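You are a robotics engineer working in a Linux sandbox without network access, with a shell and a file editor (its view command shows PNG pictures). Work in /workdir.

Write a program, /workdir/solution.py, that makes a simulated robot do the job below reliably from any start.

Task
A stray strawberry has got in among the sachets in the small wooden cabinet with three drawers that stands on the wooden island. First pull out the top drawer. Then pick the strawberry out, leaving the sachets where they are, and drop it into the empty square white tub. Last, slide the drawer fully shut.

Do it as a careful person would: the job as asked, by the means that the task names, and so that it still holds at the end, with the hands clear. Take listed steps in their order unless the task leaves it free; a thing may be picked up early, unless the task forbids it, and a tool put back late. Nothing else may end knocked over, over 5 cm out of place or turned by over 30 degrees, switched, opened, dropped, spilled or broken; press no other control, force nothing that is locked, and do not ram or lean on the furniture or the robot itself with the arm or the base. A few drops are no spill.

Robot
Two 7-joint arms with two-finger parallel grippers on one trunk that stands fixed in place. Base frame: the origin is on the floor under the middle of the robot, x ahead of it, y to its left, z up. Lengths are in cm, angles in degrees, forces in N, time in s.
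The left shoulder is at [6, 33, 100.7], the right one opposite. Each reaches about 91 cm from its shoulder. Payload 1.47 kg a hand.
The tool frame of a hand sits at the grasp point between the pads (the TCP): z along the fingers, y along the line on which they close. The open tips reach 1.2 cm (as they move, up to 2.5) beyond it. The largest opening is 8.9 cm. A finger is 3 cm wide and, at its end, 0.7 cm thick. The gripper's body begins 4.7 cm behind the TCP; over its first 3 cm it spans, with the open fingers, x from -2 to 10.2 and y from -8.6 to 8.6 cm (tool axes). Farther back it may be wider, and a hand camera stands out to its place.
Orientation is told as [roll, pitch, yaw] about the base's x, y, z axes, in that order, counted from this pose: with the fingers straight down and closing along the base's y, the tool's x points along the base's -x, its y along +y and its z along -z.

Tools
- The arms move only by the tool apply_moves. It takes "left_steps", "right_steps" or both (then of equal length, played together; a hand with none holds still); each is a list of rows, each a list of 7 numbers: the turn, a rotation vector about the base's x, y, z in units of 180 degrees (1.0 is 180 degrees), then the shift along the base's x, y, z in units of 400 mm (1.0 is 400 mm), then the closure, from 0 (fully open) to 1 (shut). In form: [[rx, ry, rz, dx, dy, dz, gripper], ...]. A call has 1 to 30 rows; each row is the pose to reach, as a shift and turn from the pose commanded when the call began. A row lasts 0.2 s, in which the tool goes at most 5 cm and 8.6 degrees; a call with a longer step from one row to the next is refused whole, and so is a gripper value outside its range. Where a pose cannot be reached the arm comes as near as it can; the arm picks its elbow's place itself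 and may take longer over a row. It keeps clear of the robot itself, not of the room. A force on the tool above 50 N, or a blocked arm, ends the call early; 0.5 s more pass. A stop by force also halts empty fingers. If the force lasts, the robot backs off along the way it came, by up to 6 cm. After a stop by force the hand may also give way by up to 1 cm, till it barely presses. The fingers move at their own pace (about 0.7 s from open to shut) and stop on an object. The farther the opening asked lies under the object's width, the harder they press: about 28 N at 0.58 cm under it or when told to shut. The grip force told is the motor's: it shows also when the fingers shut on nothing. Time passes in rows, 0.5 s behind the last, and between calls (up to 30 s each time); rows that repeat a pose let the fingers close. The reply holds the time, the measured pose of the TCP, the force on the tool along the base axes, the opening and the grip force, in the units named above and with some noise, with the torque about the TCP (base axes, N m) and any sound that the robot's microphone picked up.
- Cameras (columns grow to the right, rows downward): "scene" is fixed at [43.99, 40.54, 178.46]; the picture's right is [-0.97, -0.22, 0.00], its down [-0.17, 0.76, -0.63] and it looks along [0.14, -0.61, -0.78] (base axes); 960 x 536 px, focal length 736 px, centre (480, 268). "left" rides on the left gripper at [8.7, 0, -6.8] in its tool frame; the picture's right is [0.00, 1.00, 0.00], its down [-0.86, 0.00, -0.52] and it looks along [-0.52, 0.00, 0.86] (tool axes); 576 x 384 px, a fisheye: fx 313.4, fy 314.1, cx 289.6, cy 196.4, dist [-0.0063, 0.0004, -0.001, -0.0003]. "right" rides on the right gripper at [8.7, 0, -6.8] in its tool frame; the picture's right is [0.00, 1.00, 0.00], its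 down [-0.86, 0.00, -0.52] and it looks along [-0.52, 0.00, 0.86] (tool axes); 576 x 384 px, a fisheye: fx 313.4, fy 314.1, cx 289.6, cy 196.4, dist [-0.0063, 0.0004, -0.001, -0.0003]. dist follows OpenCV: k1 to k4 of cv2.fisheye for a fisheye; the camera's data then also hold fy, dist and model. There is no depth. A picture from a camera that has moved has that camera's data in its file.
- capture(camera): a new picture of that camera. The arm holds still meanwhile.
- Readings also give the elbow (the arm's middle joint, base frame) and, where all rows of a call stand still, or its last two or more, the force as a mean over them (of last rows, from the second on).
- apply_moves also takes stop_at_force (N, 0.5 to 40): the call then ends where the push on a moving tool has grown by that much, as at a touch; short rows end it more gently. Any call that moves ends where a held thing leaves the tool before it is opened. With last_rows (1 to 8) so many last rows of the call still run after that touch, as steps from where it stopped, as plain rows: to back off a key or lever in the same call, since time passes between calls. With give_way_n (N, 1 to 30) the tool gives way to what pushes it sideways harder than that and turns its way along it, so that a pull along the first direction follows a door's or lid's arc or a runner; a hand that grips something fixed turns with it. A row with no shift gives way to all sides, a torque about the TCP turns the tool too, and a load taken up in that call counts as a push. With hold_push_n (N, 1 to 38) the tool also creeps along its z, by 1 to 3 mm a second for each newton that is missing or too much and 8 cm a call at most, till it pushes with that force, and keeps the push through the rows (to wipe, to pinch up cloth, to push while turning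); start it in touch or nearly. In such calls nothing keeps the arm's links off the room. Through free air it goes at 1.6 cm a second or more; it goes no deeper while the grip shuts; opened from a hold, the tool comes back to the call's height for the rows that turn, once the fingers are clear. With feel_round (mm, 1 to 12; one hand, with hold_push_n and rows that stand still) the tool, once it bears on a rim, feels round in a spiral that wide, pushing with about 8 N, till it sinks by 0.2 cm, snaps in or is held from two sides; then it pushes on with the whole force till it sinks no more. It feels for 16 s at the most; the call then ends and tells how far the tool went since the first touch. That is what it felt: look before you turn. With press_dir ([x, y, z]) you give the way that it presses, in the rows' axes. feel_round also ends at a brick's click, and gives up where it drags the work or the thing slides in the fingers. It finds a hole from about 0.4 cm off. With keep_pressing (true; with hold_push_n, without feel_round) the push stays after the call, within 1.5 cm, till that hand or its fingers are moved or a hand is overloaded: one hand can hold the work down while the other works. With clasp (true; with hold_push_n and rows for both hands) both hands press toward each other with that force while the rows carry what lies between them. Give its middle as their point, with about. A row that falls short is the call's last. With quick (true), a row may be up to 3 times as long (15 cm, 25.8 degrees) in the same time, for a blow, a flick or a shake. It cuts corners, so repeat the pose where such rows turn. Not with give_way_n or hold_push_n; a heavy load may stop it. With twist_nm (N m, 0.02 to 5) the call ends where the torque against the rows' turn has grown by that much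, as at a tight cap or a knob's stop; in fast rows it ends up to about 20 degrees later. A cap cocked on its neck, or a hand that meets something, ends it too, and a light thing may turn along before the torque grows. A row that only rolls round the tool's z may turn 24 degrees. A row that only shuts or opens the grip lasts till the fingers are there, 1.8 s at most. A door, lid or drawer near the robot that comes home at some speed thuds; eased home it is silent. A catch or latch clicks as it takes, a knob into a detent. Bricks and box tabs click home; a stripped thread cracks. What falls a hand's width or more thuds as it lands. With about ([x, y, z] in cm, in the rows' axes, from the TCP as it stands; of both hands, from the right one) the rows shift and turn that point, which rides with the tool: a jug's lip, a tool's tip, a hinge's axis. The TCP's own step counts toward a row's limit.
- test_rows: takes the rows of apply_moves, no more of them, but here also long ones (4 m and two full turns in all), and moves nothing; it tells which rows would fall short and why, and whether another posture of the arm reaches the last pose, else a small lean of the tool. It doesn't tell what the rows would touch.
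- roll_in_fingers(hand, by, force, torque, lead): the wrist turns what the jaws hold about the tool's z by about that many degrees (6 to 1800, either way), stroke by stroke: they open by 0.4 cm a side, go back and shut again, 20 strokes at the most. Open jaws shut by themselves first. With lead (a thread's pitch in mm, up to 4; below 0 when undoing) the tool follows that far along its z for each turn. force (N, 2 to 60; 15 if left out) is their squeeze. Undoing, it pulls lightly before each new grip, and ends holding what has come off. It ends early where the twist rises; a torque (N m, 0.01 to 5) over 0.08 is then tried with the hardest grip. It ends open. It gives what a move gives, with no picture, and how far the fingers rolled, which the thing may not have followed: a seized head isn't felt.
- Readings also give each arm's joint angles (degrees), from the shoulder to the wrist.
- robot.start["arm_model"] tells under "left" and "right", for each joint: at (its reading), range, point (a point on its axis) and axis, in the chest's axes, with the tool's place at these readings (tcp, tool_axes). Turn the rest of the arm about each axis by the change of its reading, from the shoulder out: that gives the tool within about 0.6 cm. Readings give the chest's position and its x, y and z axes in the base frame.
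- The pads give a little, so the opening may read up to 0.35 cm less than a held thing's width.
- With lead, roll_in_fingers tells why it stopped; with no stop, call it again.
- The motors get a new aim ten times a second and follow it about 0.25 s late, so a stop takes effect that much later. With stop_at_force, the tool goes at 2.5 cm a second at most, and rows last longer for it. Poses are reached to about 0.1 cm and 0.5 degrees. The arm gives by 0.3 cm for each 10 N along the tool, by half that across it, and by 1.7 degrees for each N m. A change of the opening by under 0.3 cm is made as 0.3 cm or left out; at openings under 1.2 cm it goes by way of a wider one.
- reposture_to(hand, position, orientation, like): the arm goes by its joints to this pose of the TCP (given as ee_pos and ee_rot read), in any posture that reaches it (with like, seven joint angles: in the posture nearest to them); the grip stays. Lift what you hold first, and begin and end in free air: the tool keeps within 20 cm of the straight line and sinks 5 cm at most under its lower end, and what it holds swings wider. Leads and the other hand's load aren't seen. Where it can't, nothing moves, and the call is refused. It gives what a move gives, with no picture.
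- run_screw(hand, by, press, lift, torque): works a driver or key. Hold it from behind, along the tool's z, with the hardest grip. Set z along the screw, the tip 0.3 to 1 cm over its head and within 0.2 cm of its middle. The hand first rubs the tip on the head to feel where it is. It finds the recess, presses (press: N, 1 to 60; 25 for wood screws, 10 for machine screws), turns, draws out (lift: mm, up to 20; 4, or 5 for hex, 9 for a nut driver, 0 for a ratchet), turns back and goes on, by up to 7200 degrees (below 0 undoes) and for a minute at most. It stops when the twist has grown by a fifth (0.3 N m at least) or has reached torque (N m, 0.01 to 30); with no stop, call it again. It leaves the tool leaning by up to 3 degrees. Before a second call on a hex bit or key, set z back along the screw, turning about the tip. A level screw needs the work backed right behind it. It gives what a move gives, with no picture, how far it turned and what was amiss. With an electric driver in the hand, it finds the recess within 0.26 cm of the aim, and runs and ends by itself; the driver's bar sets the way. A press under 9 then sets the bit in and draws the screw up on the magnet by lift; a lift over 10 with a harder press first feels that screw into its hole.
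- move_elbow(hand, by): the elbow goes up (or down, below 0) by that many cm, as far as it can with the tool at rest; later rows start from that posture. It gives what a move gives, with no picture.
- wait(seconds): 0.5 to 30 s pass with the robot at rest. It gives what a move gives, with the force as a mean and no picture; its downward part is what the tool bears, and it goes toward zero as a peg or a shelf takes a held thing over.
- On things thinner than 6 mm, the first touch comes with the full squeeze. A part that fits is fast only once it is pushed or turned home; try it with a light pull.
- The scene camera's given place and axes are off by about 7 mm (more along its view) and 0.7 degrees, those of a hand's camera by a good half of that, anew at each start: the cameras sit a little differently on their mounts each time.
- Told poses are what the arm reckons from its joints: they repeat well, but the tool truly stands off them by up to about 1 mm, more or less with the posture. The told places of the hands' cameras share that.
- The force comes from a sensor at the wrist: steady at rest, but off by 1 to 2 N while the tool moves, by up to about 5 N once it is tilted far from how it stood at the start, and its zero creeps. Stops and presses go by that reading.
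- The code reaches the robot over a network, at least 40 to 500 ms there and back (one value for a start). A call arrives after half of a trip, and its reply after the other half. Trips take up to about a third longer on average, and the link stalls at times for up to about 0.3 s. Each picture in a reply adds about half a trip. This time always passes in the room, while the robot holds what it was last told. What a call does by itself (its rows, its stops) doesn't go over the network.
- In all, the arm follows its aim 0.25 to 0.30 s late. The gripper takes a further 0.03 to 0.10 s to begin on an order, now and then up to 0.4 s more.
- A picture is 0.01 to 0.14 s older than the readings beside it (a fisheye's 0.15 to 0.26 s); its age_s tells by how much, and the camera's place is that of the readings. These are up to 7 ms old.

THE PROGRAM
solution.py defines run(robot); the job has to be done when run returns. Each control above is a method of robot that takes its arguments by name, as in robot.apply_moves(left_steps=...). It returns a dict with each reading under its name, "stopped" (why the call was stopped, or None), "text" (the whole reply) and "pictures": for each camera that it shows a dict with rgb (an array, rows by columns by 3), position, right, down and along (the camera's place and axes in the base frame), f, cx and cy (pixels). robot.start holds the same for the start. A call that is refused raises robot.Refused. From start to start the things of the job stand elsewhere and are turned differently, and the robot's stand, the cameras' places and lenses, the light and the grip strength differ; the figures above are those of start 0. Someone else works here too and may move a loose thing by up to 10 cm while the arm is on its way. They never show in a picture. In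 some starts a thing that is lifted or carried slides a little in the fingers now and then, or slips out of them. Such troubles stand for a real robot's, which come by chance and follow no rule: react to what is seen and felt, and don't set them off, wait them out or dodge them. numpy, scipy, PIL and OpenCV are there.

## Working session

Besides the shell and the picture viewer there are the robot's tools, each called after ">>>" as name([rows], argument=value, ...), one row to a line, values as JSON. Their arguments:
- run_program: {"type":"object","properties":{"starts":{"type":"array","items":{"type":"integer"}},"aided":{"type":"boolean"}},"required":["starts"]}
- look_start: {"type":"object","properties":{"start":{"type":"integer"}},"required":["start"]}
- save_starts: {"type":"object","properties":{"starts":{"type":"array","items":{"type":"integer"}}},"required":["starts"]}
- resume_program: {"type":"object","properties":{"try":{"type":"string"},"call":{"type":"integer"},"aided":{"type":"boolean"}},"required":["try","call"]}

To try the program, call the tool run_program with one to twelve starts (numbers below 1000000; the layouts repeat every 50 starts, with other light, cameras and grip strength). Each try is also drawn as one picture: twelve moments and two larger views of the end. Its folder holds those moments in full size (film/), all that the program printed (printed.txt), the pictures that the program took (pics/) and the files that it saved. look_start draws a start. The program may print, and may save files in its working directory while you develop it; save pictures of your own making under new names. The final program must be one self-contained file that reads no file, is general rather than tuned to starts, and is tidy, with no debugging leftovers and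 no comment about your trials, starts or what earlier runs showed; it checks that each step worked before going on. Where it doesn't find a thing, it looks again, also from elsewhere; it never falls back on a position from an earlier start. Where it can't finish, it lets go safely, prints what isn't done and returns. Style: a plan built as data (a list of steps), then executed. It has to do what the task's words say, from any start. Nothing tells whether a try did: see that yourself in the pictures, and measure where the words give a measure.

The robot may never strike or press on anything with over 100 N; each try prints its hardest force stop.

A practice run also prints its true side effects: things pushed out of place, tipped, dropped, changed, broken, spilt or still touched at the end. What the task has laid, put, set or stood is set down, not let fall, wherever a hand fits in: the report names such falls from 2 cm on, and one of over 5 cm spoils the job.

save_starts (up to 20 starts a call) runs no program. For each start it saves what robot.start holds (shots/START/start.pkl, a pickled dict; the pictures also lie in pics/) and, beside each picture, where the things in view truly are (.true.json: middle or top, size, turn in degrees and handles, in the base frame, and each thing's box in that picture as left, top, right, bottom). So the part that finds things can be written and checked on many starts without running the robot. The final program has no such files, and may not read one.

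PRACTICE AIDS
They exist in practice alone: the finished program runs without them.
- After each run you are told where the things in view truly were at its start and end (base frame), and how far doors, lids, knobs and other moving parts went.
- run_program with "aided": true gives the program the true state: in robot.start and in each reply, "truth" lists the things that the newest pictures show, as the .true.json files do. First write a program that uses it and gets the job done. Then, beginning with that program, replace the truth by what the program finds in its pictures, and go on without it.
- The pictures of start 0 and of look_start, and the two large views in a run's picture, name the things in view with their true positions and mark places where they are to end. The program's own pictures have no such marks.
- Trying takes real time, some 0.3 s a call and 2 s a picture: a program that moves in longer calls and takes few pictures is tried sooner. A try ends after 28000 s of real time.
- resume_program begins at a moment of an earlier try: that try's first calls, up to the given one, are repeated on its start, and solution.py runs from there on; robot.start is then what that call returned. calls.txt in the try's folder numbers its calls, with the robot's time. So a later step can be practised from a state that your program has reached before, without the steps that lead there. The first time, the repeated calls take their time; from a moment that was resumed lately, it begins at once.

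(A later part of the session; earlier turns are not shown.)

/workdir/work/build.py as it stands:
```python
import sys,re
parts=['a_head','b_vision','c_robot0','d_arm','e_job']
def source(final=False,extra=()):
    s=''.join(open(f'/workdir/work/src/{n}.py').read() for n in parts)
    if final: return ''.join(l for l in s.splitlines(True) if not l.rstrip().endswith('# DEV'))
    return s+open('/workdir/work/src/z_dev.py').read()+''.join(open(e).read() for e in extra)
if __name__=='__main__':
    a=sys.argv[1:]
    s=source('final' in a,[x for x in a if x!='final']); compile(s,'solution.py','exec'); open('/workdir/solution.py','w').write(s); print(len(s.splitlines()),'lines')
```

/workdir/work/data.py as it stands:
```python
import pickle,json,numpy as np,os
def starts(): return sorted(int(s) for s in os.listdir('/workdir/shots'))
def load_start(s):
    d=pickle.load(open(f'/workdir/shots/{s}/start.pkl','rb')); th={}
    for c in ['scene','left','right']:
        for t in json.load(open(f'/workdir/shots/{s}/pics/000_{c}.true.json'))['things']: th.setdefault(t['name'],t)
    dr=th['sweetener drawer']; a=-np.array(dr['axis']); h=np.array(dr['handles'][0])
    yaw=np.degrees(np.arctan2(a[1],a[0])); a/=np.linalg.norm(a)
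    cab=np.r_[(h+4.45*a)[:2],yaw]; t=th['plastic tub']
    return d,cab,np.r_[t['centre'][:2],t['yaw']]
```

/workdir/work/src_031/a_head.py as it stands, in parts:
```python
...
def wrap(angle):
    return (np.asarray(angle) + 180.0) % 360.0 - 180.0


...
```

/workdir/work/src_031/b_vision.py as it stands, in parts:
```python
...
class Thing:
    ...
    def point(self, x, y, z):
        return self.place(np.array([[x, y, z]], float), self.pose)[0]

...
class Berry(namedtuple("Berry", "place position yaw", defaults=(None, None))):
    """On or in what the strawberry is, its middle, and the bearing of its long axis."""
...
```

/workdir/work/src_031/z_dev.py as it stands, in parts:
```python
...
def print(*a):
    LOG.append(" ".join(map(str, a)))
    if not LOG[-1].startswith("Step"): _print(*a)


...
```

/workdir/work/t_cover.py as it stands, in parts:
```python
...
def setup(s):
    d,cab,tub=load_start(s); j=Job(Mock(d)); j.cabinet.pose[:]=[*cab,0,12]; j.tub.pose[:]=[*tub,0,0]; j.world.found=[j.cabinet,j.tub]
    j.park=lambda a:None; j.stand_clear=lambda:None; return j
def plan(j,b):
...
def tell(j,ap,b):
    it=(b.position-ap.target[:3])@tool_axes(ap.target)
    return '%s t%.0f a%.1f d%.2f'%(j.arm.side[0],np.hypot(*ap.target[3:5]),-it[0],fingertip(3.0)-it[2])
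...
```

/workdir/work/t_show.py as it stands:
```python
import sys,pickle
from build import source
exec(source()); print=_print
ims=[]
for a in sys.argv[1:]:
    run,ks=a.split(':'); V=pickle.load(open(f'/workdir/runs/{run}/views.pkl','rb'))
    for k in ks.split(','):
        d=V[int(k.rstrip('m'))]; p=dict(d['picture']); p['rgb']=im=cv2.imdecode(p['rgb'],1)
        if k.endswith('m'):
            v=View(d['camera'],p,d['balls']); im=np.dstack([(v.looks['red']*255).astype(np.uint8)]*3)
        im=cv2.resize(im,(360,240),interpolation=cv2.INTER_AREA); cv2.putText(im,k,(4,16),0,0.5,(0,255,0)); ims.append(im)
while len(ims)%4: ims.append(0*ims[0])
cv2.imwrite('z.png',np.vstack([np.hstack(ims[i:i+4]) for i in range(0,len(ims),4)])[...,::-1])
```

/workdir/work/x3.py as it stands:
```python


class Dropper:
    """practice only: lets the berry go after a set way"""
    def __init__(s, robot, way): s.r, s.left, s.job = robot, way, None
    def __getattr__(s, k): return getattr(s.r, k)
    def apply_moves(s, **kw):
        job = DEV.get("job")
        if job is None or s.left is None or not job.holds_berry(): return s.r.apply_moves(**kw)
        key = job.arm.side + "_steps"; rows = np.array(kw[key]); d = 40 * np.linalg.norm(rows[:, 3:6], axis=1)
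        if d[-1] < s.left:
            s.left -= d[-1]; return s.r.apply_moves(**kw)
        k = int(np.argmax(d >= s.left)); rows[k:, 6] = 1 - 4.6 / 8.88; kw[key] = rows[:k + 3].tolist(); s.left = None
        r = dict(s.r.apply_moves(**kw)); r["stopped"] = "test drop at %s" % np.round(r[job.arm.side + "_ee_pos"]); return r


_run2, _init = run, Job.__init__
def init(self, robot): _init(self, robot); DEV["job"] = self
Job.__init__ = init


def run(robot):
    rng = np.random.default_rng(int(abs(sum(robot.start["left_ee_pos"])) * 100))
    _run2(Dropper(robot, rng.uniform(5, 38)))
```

>>> run_program(starts=[52,100,59], aided=true)

```text
start 52: the program ran to its end; ended at 157 s after 86 calls; force stops 0; side effects: none; picture: runs/033_start52/film.png
truly, at the start (base frame, cm): sweetener drawer middle [78.1, -8.7, 113.2], slid to 0.0 (shut 0.0, open 12.0); strawberry middle [79.5, -8.7, 112.4], turned -90.0 degrees; plastic tub middle [65.9, 0.2, 93.0], turned 97.0 degrees
truly, at the end (base frame, cm): sweetener drawer middle [78.1, -8.7, 113.2], slid to 0.0 (shut 0.0, open 12.0); strawberry middle [62.7, 0.4, 89.8], turned -95.0 degrees; plastic tub middle [65.9, 0.2, 93.0], turned 97.0 degrees
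truly, parts that move: sweetener drawer slides from 0 (shut) to 120 (open) mm: 0 at the start, 0 to 120 on the way, 0 at the end; salt drawer slides from 0 (shut) to 120 (open) mm: 0 at the start, 0 to 0 on the way, 0 at the end; pepper drawer slides from 0 (shut) to 120 (open) mm: 0 at the start, 0 to 0 on the way, 0 at the end; call key slides from 0 (shut) to 3 (open) mm: -0 at the start, -0 to -0 on the way, -0 at the end; 9 key slides from 0 (shut) to 3 (open) mm: -0 at the start, -0 to -0 on the way, -0 at the end; 6 key slides from 0 (shut) to 3 (open) mm: -0 at the start, -0 to -0 on the way, -0 at the end; 0 key slides from 0 (shut) to 3 (open) mm: -0 at the start, -0 to -0 on the way, -0 at the end; 3 key slides from 0 (shut) to 3 (open) mm: -0 at the start, -0 to -0 on the way, -0 at the end
FAKE unseen in view 14
FAKE unseen in view 15
FAKE unseen in view 17
FAKE unseen in view 22
FAKE unseen in view 23
The job is done.
cpu 10.1

start 100: the program ran to its end; ended at 137 s after 82 calls; force stops 0; side effects: none; picture: runs/033_start100/film.png
truly, at the start (base frame, cm): sweetener drawer middle [79.8, -7.3, 113.2], slid to 0.0 (shut 0.0, open 12.0); strawberry middle [81.2, -7.3, 112.4], turned -89.0 degrees; plastic tub middle [67.1, 3.1, 93.0], turned 15.0 degrees
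truly, at the end (base frame, cm): sweetener drawer middle [79.9, -7.2, 113.2], slid to 0.0 (shut 0.0, open 12.0); strawberry middle [64.3, 3.1, 89.8], turned -84.0 degrees; plastic tub middle [67.1, 3.1, 93.0], turned 15.0 degrees
truly, parts that move: sweetener drawer slides from 0 (shut) to 120 (open) mm: 0 at the start, 0 to 120 on the way, 0 at the end; salt drawer slides from 0 (shut) to 120 (open) mm: 0 at the start, 0 to 0 on the way, 0 at the end; pepper drawer slides from 0 (shut) to 120 (open) mm: 0 at the start, 0 to 0 on the way, 0 at the end; call key slides from 0 (shut) to 3 (open) mm: -0 at the start, -0 to -0 on the way, -0 at the end; 9 key slides from 0 (shut) to 3 (open) mm: -0 at the start, -0 to -0 on the way, -0 at the end; 6 key slides from 0 (shut) to 3 (open) mm: -0 at the start, -0 to -0 on the way, -0 at the end; 0 key slides from 0 (shut) to 3 (open) mm: -0 at the start, -0 to -0 on the way, -0 at the end; 3 key slides from 0 (shut) to 3 (open) mm: -0 at the start, -0 to -0 on the way, -0 at the end
FAKE unseen in view 12
FAKE unseen in view 14
FAKE unseen in view 15
FAKE unseen in view 17
FAKE unseen in view 18
FAKE unseen in view 23
The job is done.
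cpu 9.8

start 59: the program ran to its end; ended at 160 s after 93 calls; force stops 0; side effects: none; picture: runs/033_start59/film.png
truly, at the start (base frame, cm): sweetener drawer middle [74.7, 2.9, 113.2], slid to 0.0 (shut 0.0, open 12.0); strawberry middle [76.1, 3.0, 112.4], turned -87.0 degrees; plastic tub middle [60.5, 7.7, 93.0], turned -89.0 degrees; sweetener sachet middle [75.8, -1.6, 111.3], turned -83.0 degrees
truly, at the end (base frame, cm): sweetener drawer middle [74.8, 2.9, 113.2], slid to 0.02 (shut 0.0, open 12.0); strawberry middle [57.9, 8.5, 89.8], turned -117.0 degrees; plastic tub middle [60.5, 7.7, 93.0], turned -89.0 degrees
truly, parts that move: sweetener drawer slides from 0 (shut) to 120 (open) mm: 0 at the start, 0 to 119.1 on the way, 0.2 at the end; salt drawer slides from 0 (shut) to 120 (open) mm: 0 at the start, 0 to 0 on the way, 0 at the end; pepper drawer slides from 0 (shut) to 120 (open) mm: 0 at the start, 0 to 0 on the way, 0 at the end; call key slides from 0 (shut) to 3 (open) mm: -0 at the start, -0 to -0 on the way, -0 at the end; 9 key slides from 0 (shut) to 3 (open) mm: -0 at the start, -0 to -0 on the way, -0 at the end; 6 key slides from 0 (shut) to 3 (open) mm: -0 at the start, -0 to -0 on the way, -0 at the end; 0 key slides from 0 (shut) to 3 (open) mm: -0 at the start, -0 to -0 on the way, -0 at the end; 3 key slides from 0 (shut) to 3 (open) mm: -0 at the start, -0 to -0 on the way, -0 at the end
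FAKE unseen in view 16
FAKE unseen in view 17
FAKE unseen in view 18
FAKE unseen in view 19
FAKE unseen in view 21
FAKE unseen in view 25
FAKE unseen in view 26
FAKE unseen in view 27
The job is done.
cpu 13.9
```

```bash
cd /workdir/work && python3 build.py && python3 summ.py 032 033 | grep -c thud
```

```text
1562 lines
2
```

>>> run_program(starts=[74,75,78,53,57,64,67,70,73,106,121,129])

```text
start 74: the program ran to its end; ended at 132 s after 57 calls; force stops 0; side effects: none; picture: runs/034_start74/film.png
truly, at the start (base frame, cm): sweetener drawer middle [77.0, -19.6, 113.2], slid to 0.0 (shut 0.0, open 12.0); strawberry middle [78.4, -19.7, 112.4], turned -97.0 degrees; plastic tub middle [63.0, 14.4, 93.0], turned -20.0 degrees
truly, at the end (base frame, cm): sweetener drawer middle [77.1, -19.6, 113.2], slid to 0.01 (shut 0.0, open 12.0); strawberry middle [63.1, 15.4, 89.7], turned -47.0 degrees; plastic tub middle [63.0, 14.4, 93.0], turned -20.0 degrees; sweetener sachet middle [77.4, -24.1, 111.3], turned -92.0 degrees
truly, parts that move: sweetener drawer slides from 0 (shut) to 120 (open) mm: 0 at the start, 0 to 118.9 on the way, 0.1 at the end; salt drawer slides from 0 (shut) to 120 (open) mm: 0 at the start, 0 to 0 on the way, 0 at the end; pepper drawer slides from 0 (shut) to 120 (open) mm: 0 at the start, 0 to 0 on the way, 0 at the end; call key slides from 0 (shut) to 3 (open) mm: -0 at the start, -0 to -0 on the way, -0 at the end; 9 key slides from 0 (shut) to 3 (open) mm: -0 at the start, -0 to -0 on the way, -0 at the end; 6 key slides from 0 (shut) to 3 (open) mm: -0 at the start, -0 to -0 on the way, -0 at the end; 0 key slides from 0 (shut) to 3 (open) mm: -0 at the start, -0 to -0 on the way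, -0 at the end; 3 key slides from 0 (shut) to 3 (open) mm: -0 at the start, -0 to -0 on the way, -0 at the end
The job is done.
cpu 9.3

start 75: the program ran to its end; ended at 135 s after 66 calls; force stops 0; side effects: none; picture: runs/034_start75/film.png
truly, at the start (base frame, cm): sweetener drawer middle [80.5, -1.5, 113.2], slid to 0.0 (shut 0.0, open 12.0); strawberry middle [81.9, -1.4, 112.4], turned -86.0 degrees; plastic tub middle [61.6, -3.6, 93.0], turned -25.0 degrees
truly, at the end (base frame, cm): sweetener drawer middle [79.2, -1.5, 113.2], slid to 0.0 (shut 0.0, open 12.0); strawberry middle [60.4, -4.4, 89.8], turned -59.0 degrees; plastic tub middle [61.6, -3.6, 93.0], turned -25.0 degrees
truly, parts that move: sweetener drawer slides from 0 (shut) to 120 (open) mm: 0 at the start, 0 to 120 on the way, 0 at the end; salt drawer slides from 0 (shut) to 120 (open) mm: 0 at the start, 0 to 0 on the way, 0 at the end; pepper drawer slides from 0 (shut) to 120 (open) mm: 0 at the start, 0 to 0 on the way, 0 at the end; call key slides from 0 (shut) to 3 (open) mm: -0 at the start, -0 to -0 on the way, -0 at the end; 9 key slides from 0 (shut) to 3 (open) mm: -0 at the start, -0 to -0 on the way, -0 at the end; 6 key slides from 0 (shut) to 3 (open) mm: -0 at the start, -0 to -0 on the way, -0 at the end; 0 key slides from 0 (shut) to 3 (open) mm: -0 at the start, -0 to -0 on the way, -0 at the end; 3 key slides from 0 (shut) to 3 (open) mm: -0 at the start, -0 to -0 on the way, -0 at the end
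The job is done.
cpu 9.5

start 78: the program ran to its end; ended at 141 s after 71 calls; force stops 0; side effects: none; picture: runs/034_start78/film.png
truly, at the start (base frame, cm): sweetener drawer middle [86.1, -15.7, 113.2], slid to 0.0 (shut 0.0, open 12.0); strawberry middle [87.5, -15.8, 112.4], turned -95.0 degrees; plastic tub middle [53.7, 8.1, 93.0], turned 26.0 degrees
truly, at the end (base frame, cm): sweetener drawer middle [85.6, -15.7, 113.2], slid to 0.0 (shut 0.0, open 12.0); strawberry middle [53.8, 8.3, 89.7], turned -49.0 degrees; plastic tub middle [53.7, 8.1, 93.0], turned 26.0 degrees
truly, parts that move: sweetener drawer slides from 0 (shut) to 120 (open) mm: 0 at the start, 0 to 120 on the way, 0 at the end; salt drawer slides from 0 (shut) to 120 (open) mm: 0 at the start, 0 to 0 on the way, 0 at the end; pepper drawer slides from 0 (shut) to 120 (open) mm: 0 at the start, 0 to 0 on the way, 0 at the end; call key slides from 0 (shut) to 3 (open) mm: -0 at the start, -0 to -0 on the way, -0 at the end; 9 key slides from 0 (shut) to 3 (open) mm: -0 at the start, -0 to -0 on the way, -0 at the end; 6 key slides from 0 (shut) to 3 (open) mm: -0 at the start, -0 to -0 on the way, -0 at the end; 0 key slides from 0 (shut) to 3 (open) mm: -0 at the start, -0 to -0 on the way, -0 at the end; 3 key slides from 0 (shut) to 3 (open) mm: -0 at the start, -0 to -0 on the way, -0 at the end
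The job is done.
cpu 8.8

start 53: the program ran to its end; ended at 145 s after 72 calls; force stops 0; side effects: none; picture: runs/034_start53/film.png
truly, at the start (base frame, cm): sweetener drawer middle [81.8, 0.6, 113.2], slid to 0.0 (shut 0.0, open 12.0); strawberry middle [83.2, 0.6, 112.4], turned -87.0 degrees; plastic tub middle [56.7, 12.9, 93.0], turned -7.0 degrees
truly, at the end (base frame, cm): sweetener drawer middle [82.3, 0.8, 113.2], slid to 0.0 (shut 0.0, open 12.0); strawberry middle [57.8, 12.5, 89.7], turned -112.0 degrees; plastic tub middle [56.7, 12.9, 93.0], turned -7.0 degrees
truly, parts that move: sweetener drawer slides from 0 (shut) to 120 (open) mm: 0 at the start, 0 to 120 on the way, 0 at the end; salt drawer slides from 0 (shut) to 120 (open) mm: 0 at the start, 0 to 0 on the way, 0 at the end; pepper drawer slides from 0 (shut) to 120 (open) mm: 0 at the start, 0 to 0 on the way, 0 at the end; call key slides from 0 (shut) to 3 (open) mm: -0 at the start, -0 to -0 on the way, -0 at the end; 9 key slides from 0 (shut) to 3 (open) mm: -0 at the start, -0 to -0 on the way, -0 at the end; 6 key slides from 0 (shut) to 3 (open) mm: -0 at the start, -0 to -0 on the way, -0 at the end; 0 key slides from 0 (shut) to 3 (open) mm: -0 at the start, -0 to -0 on the way, -0 at the end; 3 key slides from 0 (shut) to 3 (open) mm: -0 at the start, -0 to -0 on the way, -0 at the end
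The job is done.
cpu 10.2

start 57: the program ran to its end; ended at 107 s after 57 calls; force stops 0; side effects: none; picture: runs/034_start57/film.png
truly, at the start (base frame, cm): sweetener drawer middle [76.1, -17.1, 113.2], slid to 0.0 (shut 0.0, open 12.0); strawberry middle [77.5, -17.3, 112.4], turned -95.0 degrees; plastic tub middle [55.1, 1.5, 93.0], turned 128.0 degrees
truly, at the end (base frame, cm): sweetener drawer middle [76.2, -17.1, 113.2], slid to 0.01 (shut 0.0, open 12.0); strawberry middle [56.0, 2.1, 89.7], turned -51.0 degrees; plastic tub middle [55.1, 1.5, 93.0], turned 128.0 degrees; sweetener sachet middle [76.6, -21.7, 111.3], turned -91.0 degrees
truly, parts that move: sweetener drawer slides from 0 (shut) to 120 (open) mm: 0 at the start, 0 to 118.8 on the way, 0.1 at the end; salt drawer slides from 0 (shut) to 120 (open) mm: 0 at the start, 0 to 0 on the way, 0 at the end; pepper drawer slides from 0 (shut) to 120 (open) mm: 0 at the start, 0 to 0 on the way, 0 at the end; call key slides from 0 (shut) to 3 (open) mm: -0 at the start, -0 to -0 on the way, -0 at the end; 9 key slides from 0 (shut) to 3 (open) mm: -0 at the start, -0 to -0 on the way, -0 at the end; 6 key slides from 0 (shut) to 3 (open) mm: -0 at the start, -0 to -0 on the way, -0 at the end; 0 key slides from 0 (shut) to 3 (open) mm: -0 at the start, -0 to -0 on the way, -0 at the end; 3 key slides from 0 (shut) to 3 (open) mm: -0 at the start, -0 to -0 on the way, -0 at the end
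The job is done.
cpu 7.6

start 64: the program ran to its end; ended at 109 s after 57 calls; force stops 0; side effects: none; picture: runs/034_start64/film.png
truly, at the start (base frame, cm): sweetener drawer middle [84.2, -21.4, 113.2], slid to 0.0 (shut 0.0, open 12.0); strawberry middle [85.6, -21.6, 112.4], turned -97.0 degrees; plastic tub middle [54.5, -4.7, 93.0], turned 71.0 degrees
truly, at the end (base frame, cm): sweetener drawer middle [84.2, -21.4, 113.2], slid to 0.0 (shut 0.0, open 12.0); strawberry middle [55.4, -4.4, 89.7], turned -62.0 degrees; plastic tub middle [54.5, -4.7, 93.0], turned 71.0 degrees
truly, parts that move: sweetener drawer slides from 0 (shut) to 120 (open) mm: 0 at the start, 0 to 120 on the way, 0 at the end; salt drawer slides from 0 (shut) to 120 (open) mm: 0 at the start, 0 to 0 on the way, 0 at the end; pepper drawer slides from 0 (shut) to 120 (open) mm: 0 at the start, 0 to 0 on the way, 0 at the end; call key slides from 0 (shut) to 3 (open) mm: -0 at the start, -0 to -0 on the way, -0 at the end; 9 key slides from 0 (shut) to 3 (open) mm: -0 at the start, -0 to -0 on the way, -0 at the end; 6 key slides from 0 (shut) to 3 (open) mm: -0 at the start, -0 to -0 on the way, -0 at the end; 0 key slides from 0 (shut) to 3 (open) mm: -0 at the start, -0 to -0 on the way, -0 at the end; 3 key slides from 0 (shut) to 3 (open) mm: -0 at the start, -0 to -0 on the way, -0 at the end
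The job is done.
cpu 9.2

start 67: the program ran to its end; ended at 108 s after 57 calls; force stops 0; side effects: none; picture: runs/034_start67/film.png
truly, at the start (base frame, cm): sweetener drawer middle [77.5, -7.7, 113.2], slid to 0.0 (shut 0.0, open 12.0); strawberry middle [78.9, -7.8, 112.4], turned -95.0 degrees; plastic tub middle [57.7, 5.3, 93.0], turned -12.0 degrees
truly, at the end (base frame, cm): sweetener drawer middle [77.6, -7.7, 113.2], slid to 0.0 (shut 0.0, open 12.0); strawberry middle [58.0, 5.9, 89.7], turned -53.0 degrees; plastic tub middle [57.7, 5.3, 93.0], turned -12.0 degrees
truly, parts that move: sweetener drawer slides from 0 (shut) to 120 (open) mm: 0 at the start, 0 to 119.8 on the way, 0 at the end; salt drawer slides from 0 (shut) to 120 (open) mm: 0 at the start, 0 to 0 on the way, 0 at the end; pepper drawer slides from 0 (shut) to 120 (open) mm: 0 at the start, 0 to 0 on the way, 0 at the end; call key slides from 0 (shut) to 3 (open) mm: -0 at the start, -0 to -0 on the way, -0 at the end; 9 key slides from 0 (shut) to 3 (open) mm: -0 at the start, -0 to -0 on the way, -0 at the end; 6 key slides from 0 (shut) to 3 (open) mm: -0 at the start, -0 to -0 on the way, -0 at the end; 0 key slides from 0 (shut) to 3 (open) mm: -0 at the start, -0 to -0 on the way, -0 at the end
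The job is done.
cpu 8.9

start 70: the program ran to its end; ended at 140 s after 69 calls; force stops 0; side effects: none; picture: runs/034_start70/film.png
truly, at the start (base frame, cm): sweetener drawer middle [83.2, -2.8, 113.2], slid to 0.0 (shut 0.0, open 12.0); strawberry middle [84.6, -2.8, 112.4], turned -88.0 degrees; plastic tub middle [53.7, 26.0, 93.0], turned -143.0 degrees
truly, at the end (base frame, cm): sweetener drawer middle [83.3, -2.6, 113.2], slid to 0.0 (shut 0.0, open 12.0); strawberry middle [54.4, 26.5, 89.7], turned -39.0 degrees; plastic tub middle [53.7, 26.0, 93.0], turned -143.0 degrees
truly, parts that move: sweetener drawer slides from 0 (shut) to 120 (open) mm: 0 at the start, 0 to 120 on the way, 0 at the end; salt drawer slides from 0 (shut) to 120 (open) mm: 0 at the start, 0 to 0 on the way, 0 at the end; pepper drawer slides from 0 (shut) to 120 (open) mm: 0 at the start, 0 to 0 on the way, 0 at the end; call key slides from 0 (shut) to 3 (open) mm: -0 at the start, -0 to -0 on the way, -0 at the end; 9 key slides from 0 (shut) to 3 (open) mm: -0 at the start, -0 to -0 on the way, -0 at the end; 6 key slides from 0 (shut) to 3 (open) mm: -0 at the start, -0 to -0 on the way, -0 at the end; 0 key slides from 0 (shut) to 3 (open) mm: -0 at the start, -0 to -0 on the way, -0 at the end; 3 key slides from 0 (shut) to 3 (open) mm: -0 at the start, -0 to -0 on the way, -0 at the end
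The job is done.
cpu 8.7

start 73: the program ran to its end; ended at 125 s after 57 calls; force stops 0; side effects: none; picture: runs/034_start73/film.png
truly, at the start (base frame, cm): sweetener drawer middle [77.0, -14.0, 113.2], slid to 0.0 (shut 0.0, open 12.0); strawberry middle [78.4, -14.1, 112.4], turned -91.0 degrees; plastic tub middle [56.5, -14.5, 93.0], turned -132.0 degrees
truly, at the end (base frame, cm): sweetener drawer middle [77.0, -14.0, 113.2], slid to 0.01 (shut 0.0, open 12.0); strawberry middle [55.2, -14.9, 89.8], turned -69.0 degrees; plastic tub middle [56.5, -14.5, 93.0], turned -132.0 degrees
truly, parts that move: sweetener drawer slides from 0 (shut) to 120 (open) mm: 0 at the start, 0 to 119.4 on the way, 0.1 at the end; salt drawer slides from 0 (shut) to 120 (open) mm: 0 at the start, 0 to 0 on the way, 0 at the end; pepper drawer slides from 0 (shut) to 120 (open) mm: 0 at the start, 0 to 0 on the way, 0 at the end; call key slides from 0 (shut) to 3 (open) mm: -0 at the start, -0 to -0 on the way, -0 at the end; 9 key slides from 0 (shut) to 3 (open) mm: -0 at the start, -0 to -0 on the way, -0 at the end; 6 key slides from 0 (shut) to 3 (open) mm: -0 at the start, -0 to -0 on the way, -0 at the end; 0 key slides from 0 (shut) to 3 (open) mm: -0 at the start, -0 to -0 on the way, -0 at the end; 3 key slides from 0 (shut) to 3 (open) mm: -0 at the start, -0 to -0 on the way, -0 at the end
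The job is done.
cpu 8.1

start 106: the program ran to its end; ended at 159 s after 68 calls; force stops 0; side effects: none; picture: runs/034_start106/film.png
truly, at the start (base frame, cm): sweetener drawer middle [93.7, -7.0, 113.2], slid to 0.0 (shut 0.0, open 12.0); strawberry middle [95.1, -7.0, 112.4], turned -89.0 degrees; plastic tub middle [68.8, 26.0, 93.0], turned -74.0 degrees
truly, at the end (base frame, cm): sweetener drawer middle [94.0, -5.9, 113.2], slid to 0.01 (shut 0.0, open 12.0); strawberry middle [70.0, 26.7, 89.7], turned -42.0 degrees; plastic tub middle [68.8, 26.0, 93.0], turned -74.0 degrees
truly, parts that move: sweetener drawer slides from 0 (shut) to 120 (open) mm: 0 at the start, 0 to 120 on the way, 0.1 at the end; salt drawer slides from 0 (shut) to 120 (open) mm: 0 at the start, 0 to 0 on the way, 0 at the end; pepper drawer slides from 0 (shut) to 120 (open) mm: 0 at the start, 0 to 0 on the way, 0 at the end; call key slides from 0 (shut) to 3 (open) mm: -0 at the start, -0 to -0 on the way, -0 at the end; 9 key slides from 0 (shut) to 3 (open) mm: -0 at the start, -0 to -0 on the way, -0 at the end; 6 key slides from 0 (shut) to 3 (open) mm: -0 at the start, -0 to -0 on the way, -0 at the end; 0 key slides from 0 (shut) to 3 (open) mm: -0 at the start, -0 to -0 on the way, -0 at the end; 3 key slides from 0 (shut) to 3 (open) mm: -0 at the start, -0 to -0 on the way, -0 at the end
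The job is done.
cpu 9.0

start 121: the program ran to its end; ended at 111 s after 52 calls; force stops 0; side effects: none; picture: runs/034_start121/film.png
truly, at the start (base frame, cm): sweetener drawer middle [57.4, -73.6, 113.2], slid to 0.0 (shut 0.0, open 12.0); strawberry middle [58.3, -74.6, 112.4], turned -140.0 degrees; plastic tub middle [58.6, -30.8, 93.0], turned -55.0 degrees
truly, at the end (base frame, cm): sweetener drawer middle [57.3, -73.5, 113.2], slid to 0.01 (shut 0.0, open 12.0); strawberry middle [60.3, -30.5, 89.7], turned -87.0 degrees; plastic tub middle [58.6, -30.8, 93.0], turned -55.0 degrees; sweetener sachet middle [54.5, -77.1, 111.3], turned -135.0 degrees; sweetener sachet middle [61.3, -71.3, 111.3], turned -130.0 degrees; salt drawer middle [57.3, -73.5, 102.6], slid to 0.0 (shut 0.0, open 12.0)
truly, parts that move: sweetener drawer slides from 0 (shut) to 120 (open) mm: 0 at the start, 0 to 118.4 on the way, 0.1 at the end; salt drawer slides from 0 (shut) to 120 (open) mm: 0 at the start, 0 to 0 on the way, 0 at the end; pepper drawer slides from 0 (shut) to 120 (open) mm: 0 at the start, 0 to 0 on the way, 0 at the end; call key slides from 0 (shut) to 3 (open) mm: -0 at the start, -0 to -0 on the way, -0 at the end; 9 key slides from 0 (shut) to 3 (open) mm: -0 at the start, -0 to -0 on the way, -0 at the end; 6 key slides from 0 (shut) to 3 (open) mm: -0 at the start, -0 to -0 on the way, -0 at the end; 0 key slides from 0 (shut) to 3 (open) mm: -0 at the start, -0 to -0 on the way, -0 at the end; 3 key slides from 0 (shut) to 3 (open) mm: -0 at the start, -0 to -0 on the way, -0 at the end
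The job is done.
cpu 8.7

start 129: the program ran to its end; ended at 113 s after 58 calls; force stops 0; side effects: none; picture: runs/034_start129/film.png
truly, at the start (base frame, cm): sweetener drawer middle [77.3, -2.6, 113.2], slid to 0.0 (shut 0.0, open 12.0); strawberry middle [78.7, -2.7, 112.4], turned -93.0 degrees; plastic tub middle [65.7, 18.0, 93.0], turned 71.0 degrees; sweetener sachet middle [78.0, -7.2, 111.3], turned -88.0 degrees
truly, at the end (base frame, cm): sweetener drawer middle [77.3, -2.6, 113.2], slid to 0.0 (shut 0.0, open 12.0); strawberry middle [66.7, 18.7, 89.7], turned -74.0 degrees; plastic tub middle [65.7, 18.0, 93.0], turned 71.0 degrees
truly, parts that move: sweetener drawer slides from 0 (shut) to 120 (open) mm: 0 at the start, 0 to 119.7 on the way, 0 at the end; salt drawer slides from 0 (shut) to 120 (open) mm: 0 at the start, 0 to 0 on the way, 0 at the end; pepper drawer slides from 0 (shut) to 120 (open) mm: 0 at the start, 0 to 0 on the way, 0 at the end; call key slides from 0 (shut) to 3 (open) mm: -0 at the start, -0 to -0 on the way, -0 at the end; 9 key slides from 0 (shut) to 3 (open) mm: -0 at the start, -0 to -0 on the way, -0 at the end; 0 key slides from 0 (shut) to 3 (open) mm: -0 at the start, -0 to -0 on the way, -0 at the end; 8 key slides from 0 (shut) to 3 (open) mm: -0 at the start, -0 to -0 on the way, -0 at the end; 6 key slides from 0 (shut) to 3 (open) mm: -0 at the start, -0 to -0 on the way, -0 at the end
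The job is done.
cpu 8.5
```

```bash
cd /workdir/work && cp -r src src_034 && python3 summ.py 034 | grep -o "== [0-9a-z_]*\|BERRY [0-9.>]* [0-9.]*N\|HEARD[^]]*\|MISS #[0-9]* [a-z]* [a-z]* [^ ]* [^ ]*\|drag [0-9.]* [A-Za-z]*" | tr '\n' ' ' | sed 's/==/\n/g'; echo; for d in ../runs/034*; do awk '/Step: drop/{f=1} /grip 4.6/{if(f)exit} f&&/ move /{match($0,/grip [0-9.]+ [0-9.]+/); printf "%s; ", substr($0,RSTART+5,RLENGTH-5)}' $d/log.txt; echo; done; grep "spot\|Step" ../runs/034_start74/log.txt
```

```text
 034_start53 drag 5.5 False BERRY 2.82>3.07 7.1N 
 034_start57 BERRY 2.82>3.08 7.4N 
 034_start64 BERRY 2.82>3.09 7.0N MISS #14 right cabinet False [0.43, MISS #14 right cabinet ('find', True) HEARD : thud' 
 034_start67 BERRY 2.82>3.08 6.6N HEARD : thud' 
 034_start70 drag 4.5 False BERRY 2.82>3.08 6.8N 
 034_start73 BERRY 2.82>3.07 6.7N 
 034_start74 BERRY 2.82>3.08 7.5N 
 034_start75 drag 1.5 False BERRY 2.82>3.07 6.5N 
 034_start78 drag 2.5 False BERRY 2.82>3.0 8.9N 
 034_start106 drag 13.0 False BERRY 2.82>3.09 7.7N 
 034_start121 BERRY 2.82>3.09 7.2N 
 034_start129 BERRY 2.81>3.08 6.7N 
3.09 7.8; 3.09 7.2; 3.09 7.3; 
3.09 7.2; 3.09 7.0; 3.09 6.9; 
3.08 6.9; 3.08 6.7; 3.08 7.1; 3.08 7.3; 
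3.07 7.2; 3.07 6.9; 3.07 7.2; 
3.08 6.5; 3.08 7.7; 3.08 6.4; 
3.09 6.6; 3.09 6.7; 3.09 6.9; 
3.08 7.0; 3.08 6.9; 3.08 6.8; 3.08 6.9; 
3.08 6.7; 3.08 6.0; 3.08 6.7; 3.08 7.1; 
3.07 6.8; 3.07 7.0; 3.07 6.2; 
3.08 7.1; 3.08 7.2; 3.08 7.3; 
3.07 6.3; 3.07 6.4; 3.07 6.8; 3.07 6.1; 
3.0 9.0; 3.0 8.3; 3.0 8.8; 
Step: find the cabinet and the tub
Step: pull out the top drawer
Step: pick the strawberry out
[53]   spot drawer [ 66.59 -18.34 112.47] moved [ 0. -0.] yaw 80 size 1.09 score 0.85
[59]   spot drawer [ 66.57 -18.37 112.47] moved [-0.  0.] yaw 80 size 1.09 score 0.85
[66]   spot drawer [ 66.73 -18.34 112.46] moved [0.01 0.05] yaw 90 size 1.01 score 0.77
Step: drop the strawberry into the tub
[95]   spot island [75.43 -1.42 89.41] moved [ 1.04 -1.02] yaw 90 size 0.49 score -0.15
[95]   spot tub [63.2  15.28 89.91] moved [-0. -0.] yaw 140 size 1.04 score 0.84
[95]   spot island [76.71  3.45 89.41] moved [-0.22 -1.2 ] yaw 40 size 0.47 score -0.15
[95]   spot island [78.25 37.26 89.41] moved [-1.36 -0.36] yaw 10 size 0.41 score -0.11
[95]   spot tub [63.18 15.3  89.91] moved [-0. -0.] yaw 140 size 1.05 score 0.85
[95]   spot island [74.19 22.54 89.41] moved [ 1.04 -0.49] yaw 90 size 0.37 score -0.15
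Step: slide the drawer shut
Step: draw the hands clear
```

```bash
cd /workdir/work && diff -rq src src_034; grep -A16 "Step: slide" ../runs/034_start64/log.txt | grep -v approach | sed 's/\[ *-*[0-9]*\. [-0-9. ]*\] F/F/' | cut -c1-200; python3 t_show.py 034_start64:13,14,15,16
```

```text
Step: slide the drawer shut
[76] grip 4.0 -> 4.03 0.1 F [ 0.4 -0.1  0.3] [  51.34   -6.53  107.79   43.26   25.28 -149.7 ]
[83] move right [ 57.4 -18.2 115.5  79.4  -9.5 -96.8] -> [ 0.01 -0.02 -0.06 -0.15  0.4  -0.03] F [ 0.4 -0.5  0.3] grip 4.03 0.1 None []
[83]   see #14 right cabinet False [0.43, -0.8, 0.43, -0.8] [ 81.21 -21.09  -6.82  -0.    11.89] 
[83]   see #14 right cabinet ('find', True) [0.98, 5.9] [ 81.24 -20.99  -6.88  -0.    11.91] 
[88] move right [ 64.2 -18.9 114.2  79.4  -9.5 -96.8] -> [ 0.02  0.01  0.08  0.1  -0.04  0.19] F [ 0.5 -0.1  0.2] grip 4.03 0.1 None []
[88] grip 0.0 -> 0.76 27.9 F [ 0.3 -0.1  0.1] [ 64.22 -18.92 114.24  79.43  -9.52 -96.63]
[94] move right [ 75.6 -20.3 114.2  79.4  -9.5 -96.6] -> [-0.13  0.02  0.    0.1  -0.01  0.  ] F [-1.   0.3  0.2] grip 0.76 28.3 None []
[100] move right [ 76.5 -20.4 114.2  79.5  -9.5 -96.6] -> [-0.13  0.01  0.23  0.    0.    0.  ] F [-7.4  0.6  1.8] grip 0.76 27.8 None ['heard: thud']
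[100] grip 4.0 -> 3.99 0.1 F [ 0.3 -0.3  0.2] [ 76.23 -20.41 114.35  79.43  -9.52 -96.63]
[105] move right [ 69.5 -19.6 115.7  79.5  -9.5 -96.6] -> [ 0.36 -0.01 -0.09 -0.1   0.01 -0.  ] F [ 0.5 -0.2  0.1] grip 3.99 0.1 None []
[105]   see #16 right cabinet True [0.77, 3.1, 0.77, 3.1] [ 81.33 -21.02  -7.01   0.    -0.07] 
Step: draw the hands clear
[109] move right [ 37.3 -26.4 128.7  44.    9.2 -78.2] -> [-0.07 -0.02  0.02  0.42 -0.03 -0.29] F [ 0.2 -0.1  0.2] grip 3.99 0.1 None []
The job is done.
cpu 9.2
```

View /workdir/work/z.png

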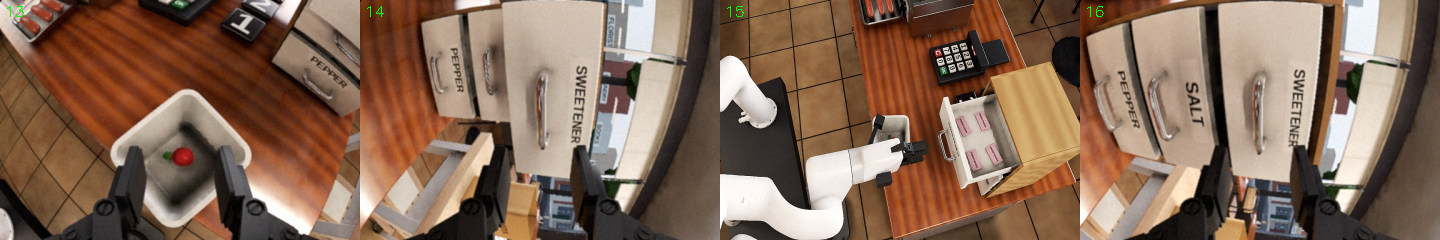

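```bash
cd /workdir/work && cat > t_cover3.py <<'EOF'
from t_cover import *
for s in map(int, sys.argv[1:]):
    print('start', s)
    for x in (1.6, 2.5, 3.5, 6, 8, 9.5, 11):
        row = []
        for y in (-7.3, -5.5, 0, 5.5, 7.3):
            j = setup(s)
            ap, drag, b = plan(j, Berry('drawer', j.cabinet.point(x - 12, y, 24.45), j.cabinet.yaw + 90))
            row.append('%-28s' % ('%s az%.0f D%g' % (tell(j, ap, b), wrap(ap.target[5] - j.arm.sign * 180 - j.cabinet.yaw), drag) if ap else '-- D%g' % drag))
        print(x, '|'.join(row), flush=True)
EOF
(timeout 500 python3 t_cover3.py 7 > a.txt 2>&1 &  timeout 500 python3 t_cover3.py 0 > b.txt 2>&1; wait); head -12 a.txt b.txt
```

```text
==> a.txt <==
start 7
1.6 -- D0                       |-- D0                       |r t2 a-0.8 d0.50 az-180 D0  |-- D0                       |-- D0                       
2.5 -- D0                       |-- D0                       |r t8 a0.8 d0.74 az0 D0      |-- D0                       |-- D0                       
3.5 -- D0                       |-- D0                       |r t8 a-0.0 d0.63 az0 D0     |-- D0                       |-- D0                       
6 -- D0                       |r t10 a0.8 d0.71 az35 D0    |r t12 a-0.0 d0.51 az0 D0    |r t10 a0.8 d0.71 az-35 D4.5 |-- D0                       
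8 -- D0                       |-- D0                       |r t18 a0.0 d0.38 az0 D0     |-- D0                       |-- D0                       
9.5 -- D0                       |-- D0                       |r t18 a0.0 d0.38 az0 D0     |-- D0                       |-- D0                       
11 -- D0                       |-- D0                       |-- D0                       |-- D0                       |-- D0                       

==> b.txt <==
start 0
1.6 -- D0                       |-- D0                       |r t2 a-0.8 d0.50 az-180 D6.5|-- D0                       |-- D0                       
2.5 -- D0                       |-- D0                       |r t10 a0.8 d0.41 az0 D3     |-- D0                       |-- D0                       
3.5 -- D0                       |-- D0                       |r t15 a0.8 d0.66 az0 D1     |-- D0                       |-- D0                       
6 -- D0                       |r t12 a0.8 d0.68 az35 D3    |r t28 a0.8 d0.55 az0 D0     |l t12 a0.8 d0.68 az-35 D9.5 |-- D0                       
8 -- D0                       |-- D0                       |r t25 a0.8 d0.57 az7 D0     |-- D0                       |-- D0                       
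9.5 -- D0                       |-- D0                       |r t25 a0.4 d0.38 az0 D1     |-- D0                       |-- D0                       
11 -- D0                       |-- D0                       |-- D0                       |-- D0                       |-- D0                       
```

```bash
cd /workdir/work && sed 's/rng.uniform(5, 38)/rng.uniform(3, 15)/' x3.py > x7.py && python3 build.py x7.py
```

```text
1586 lines
```

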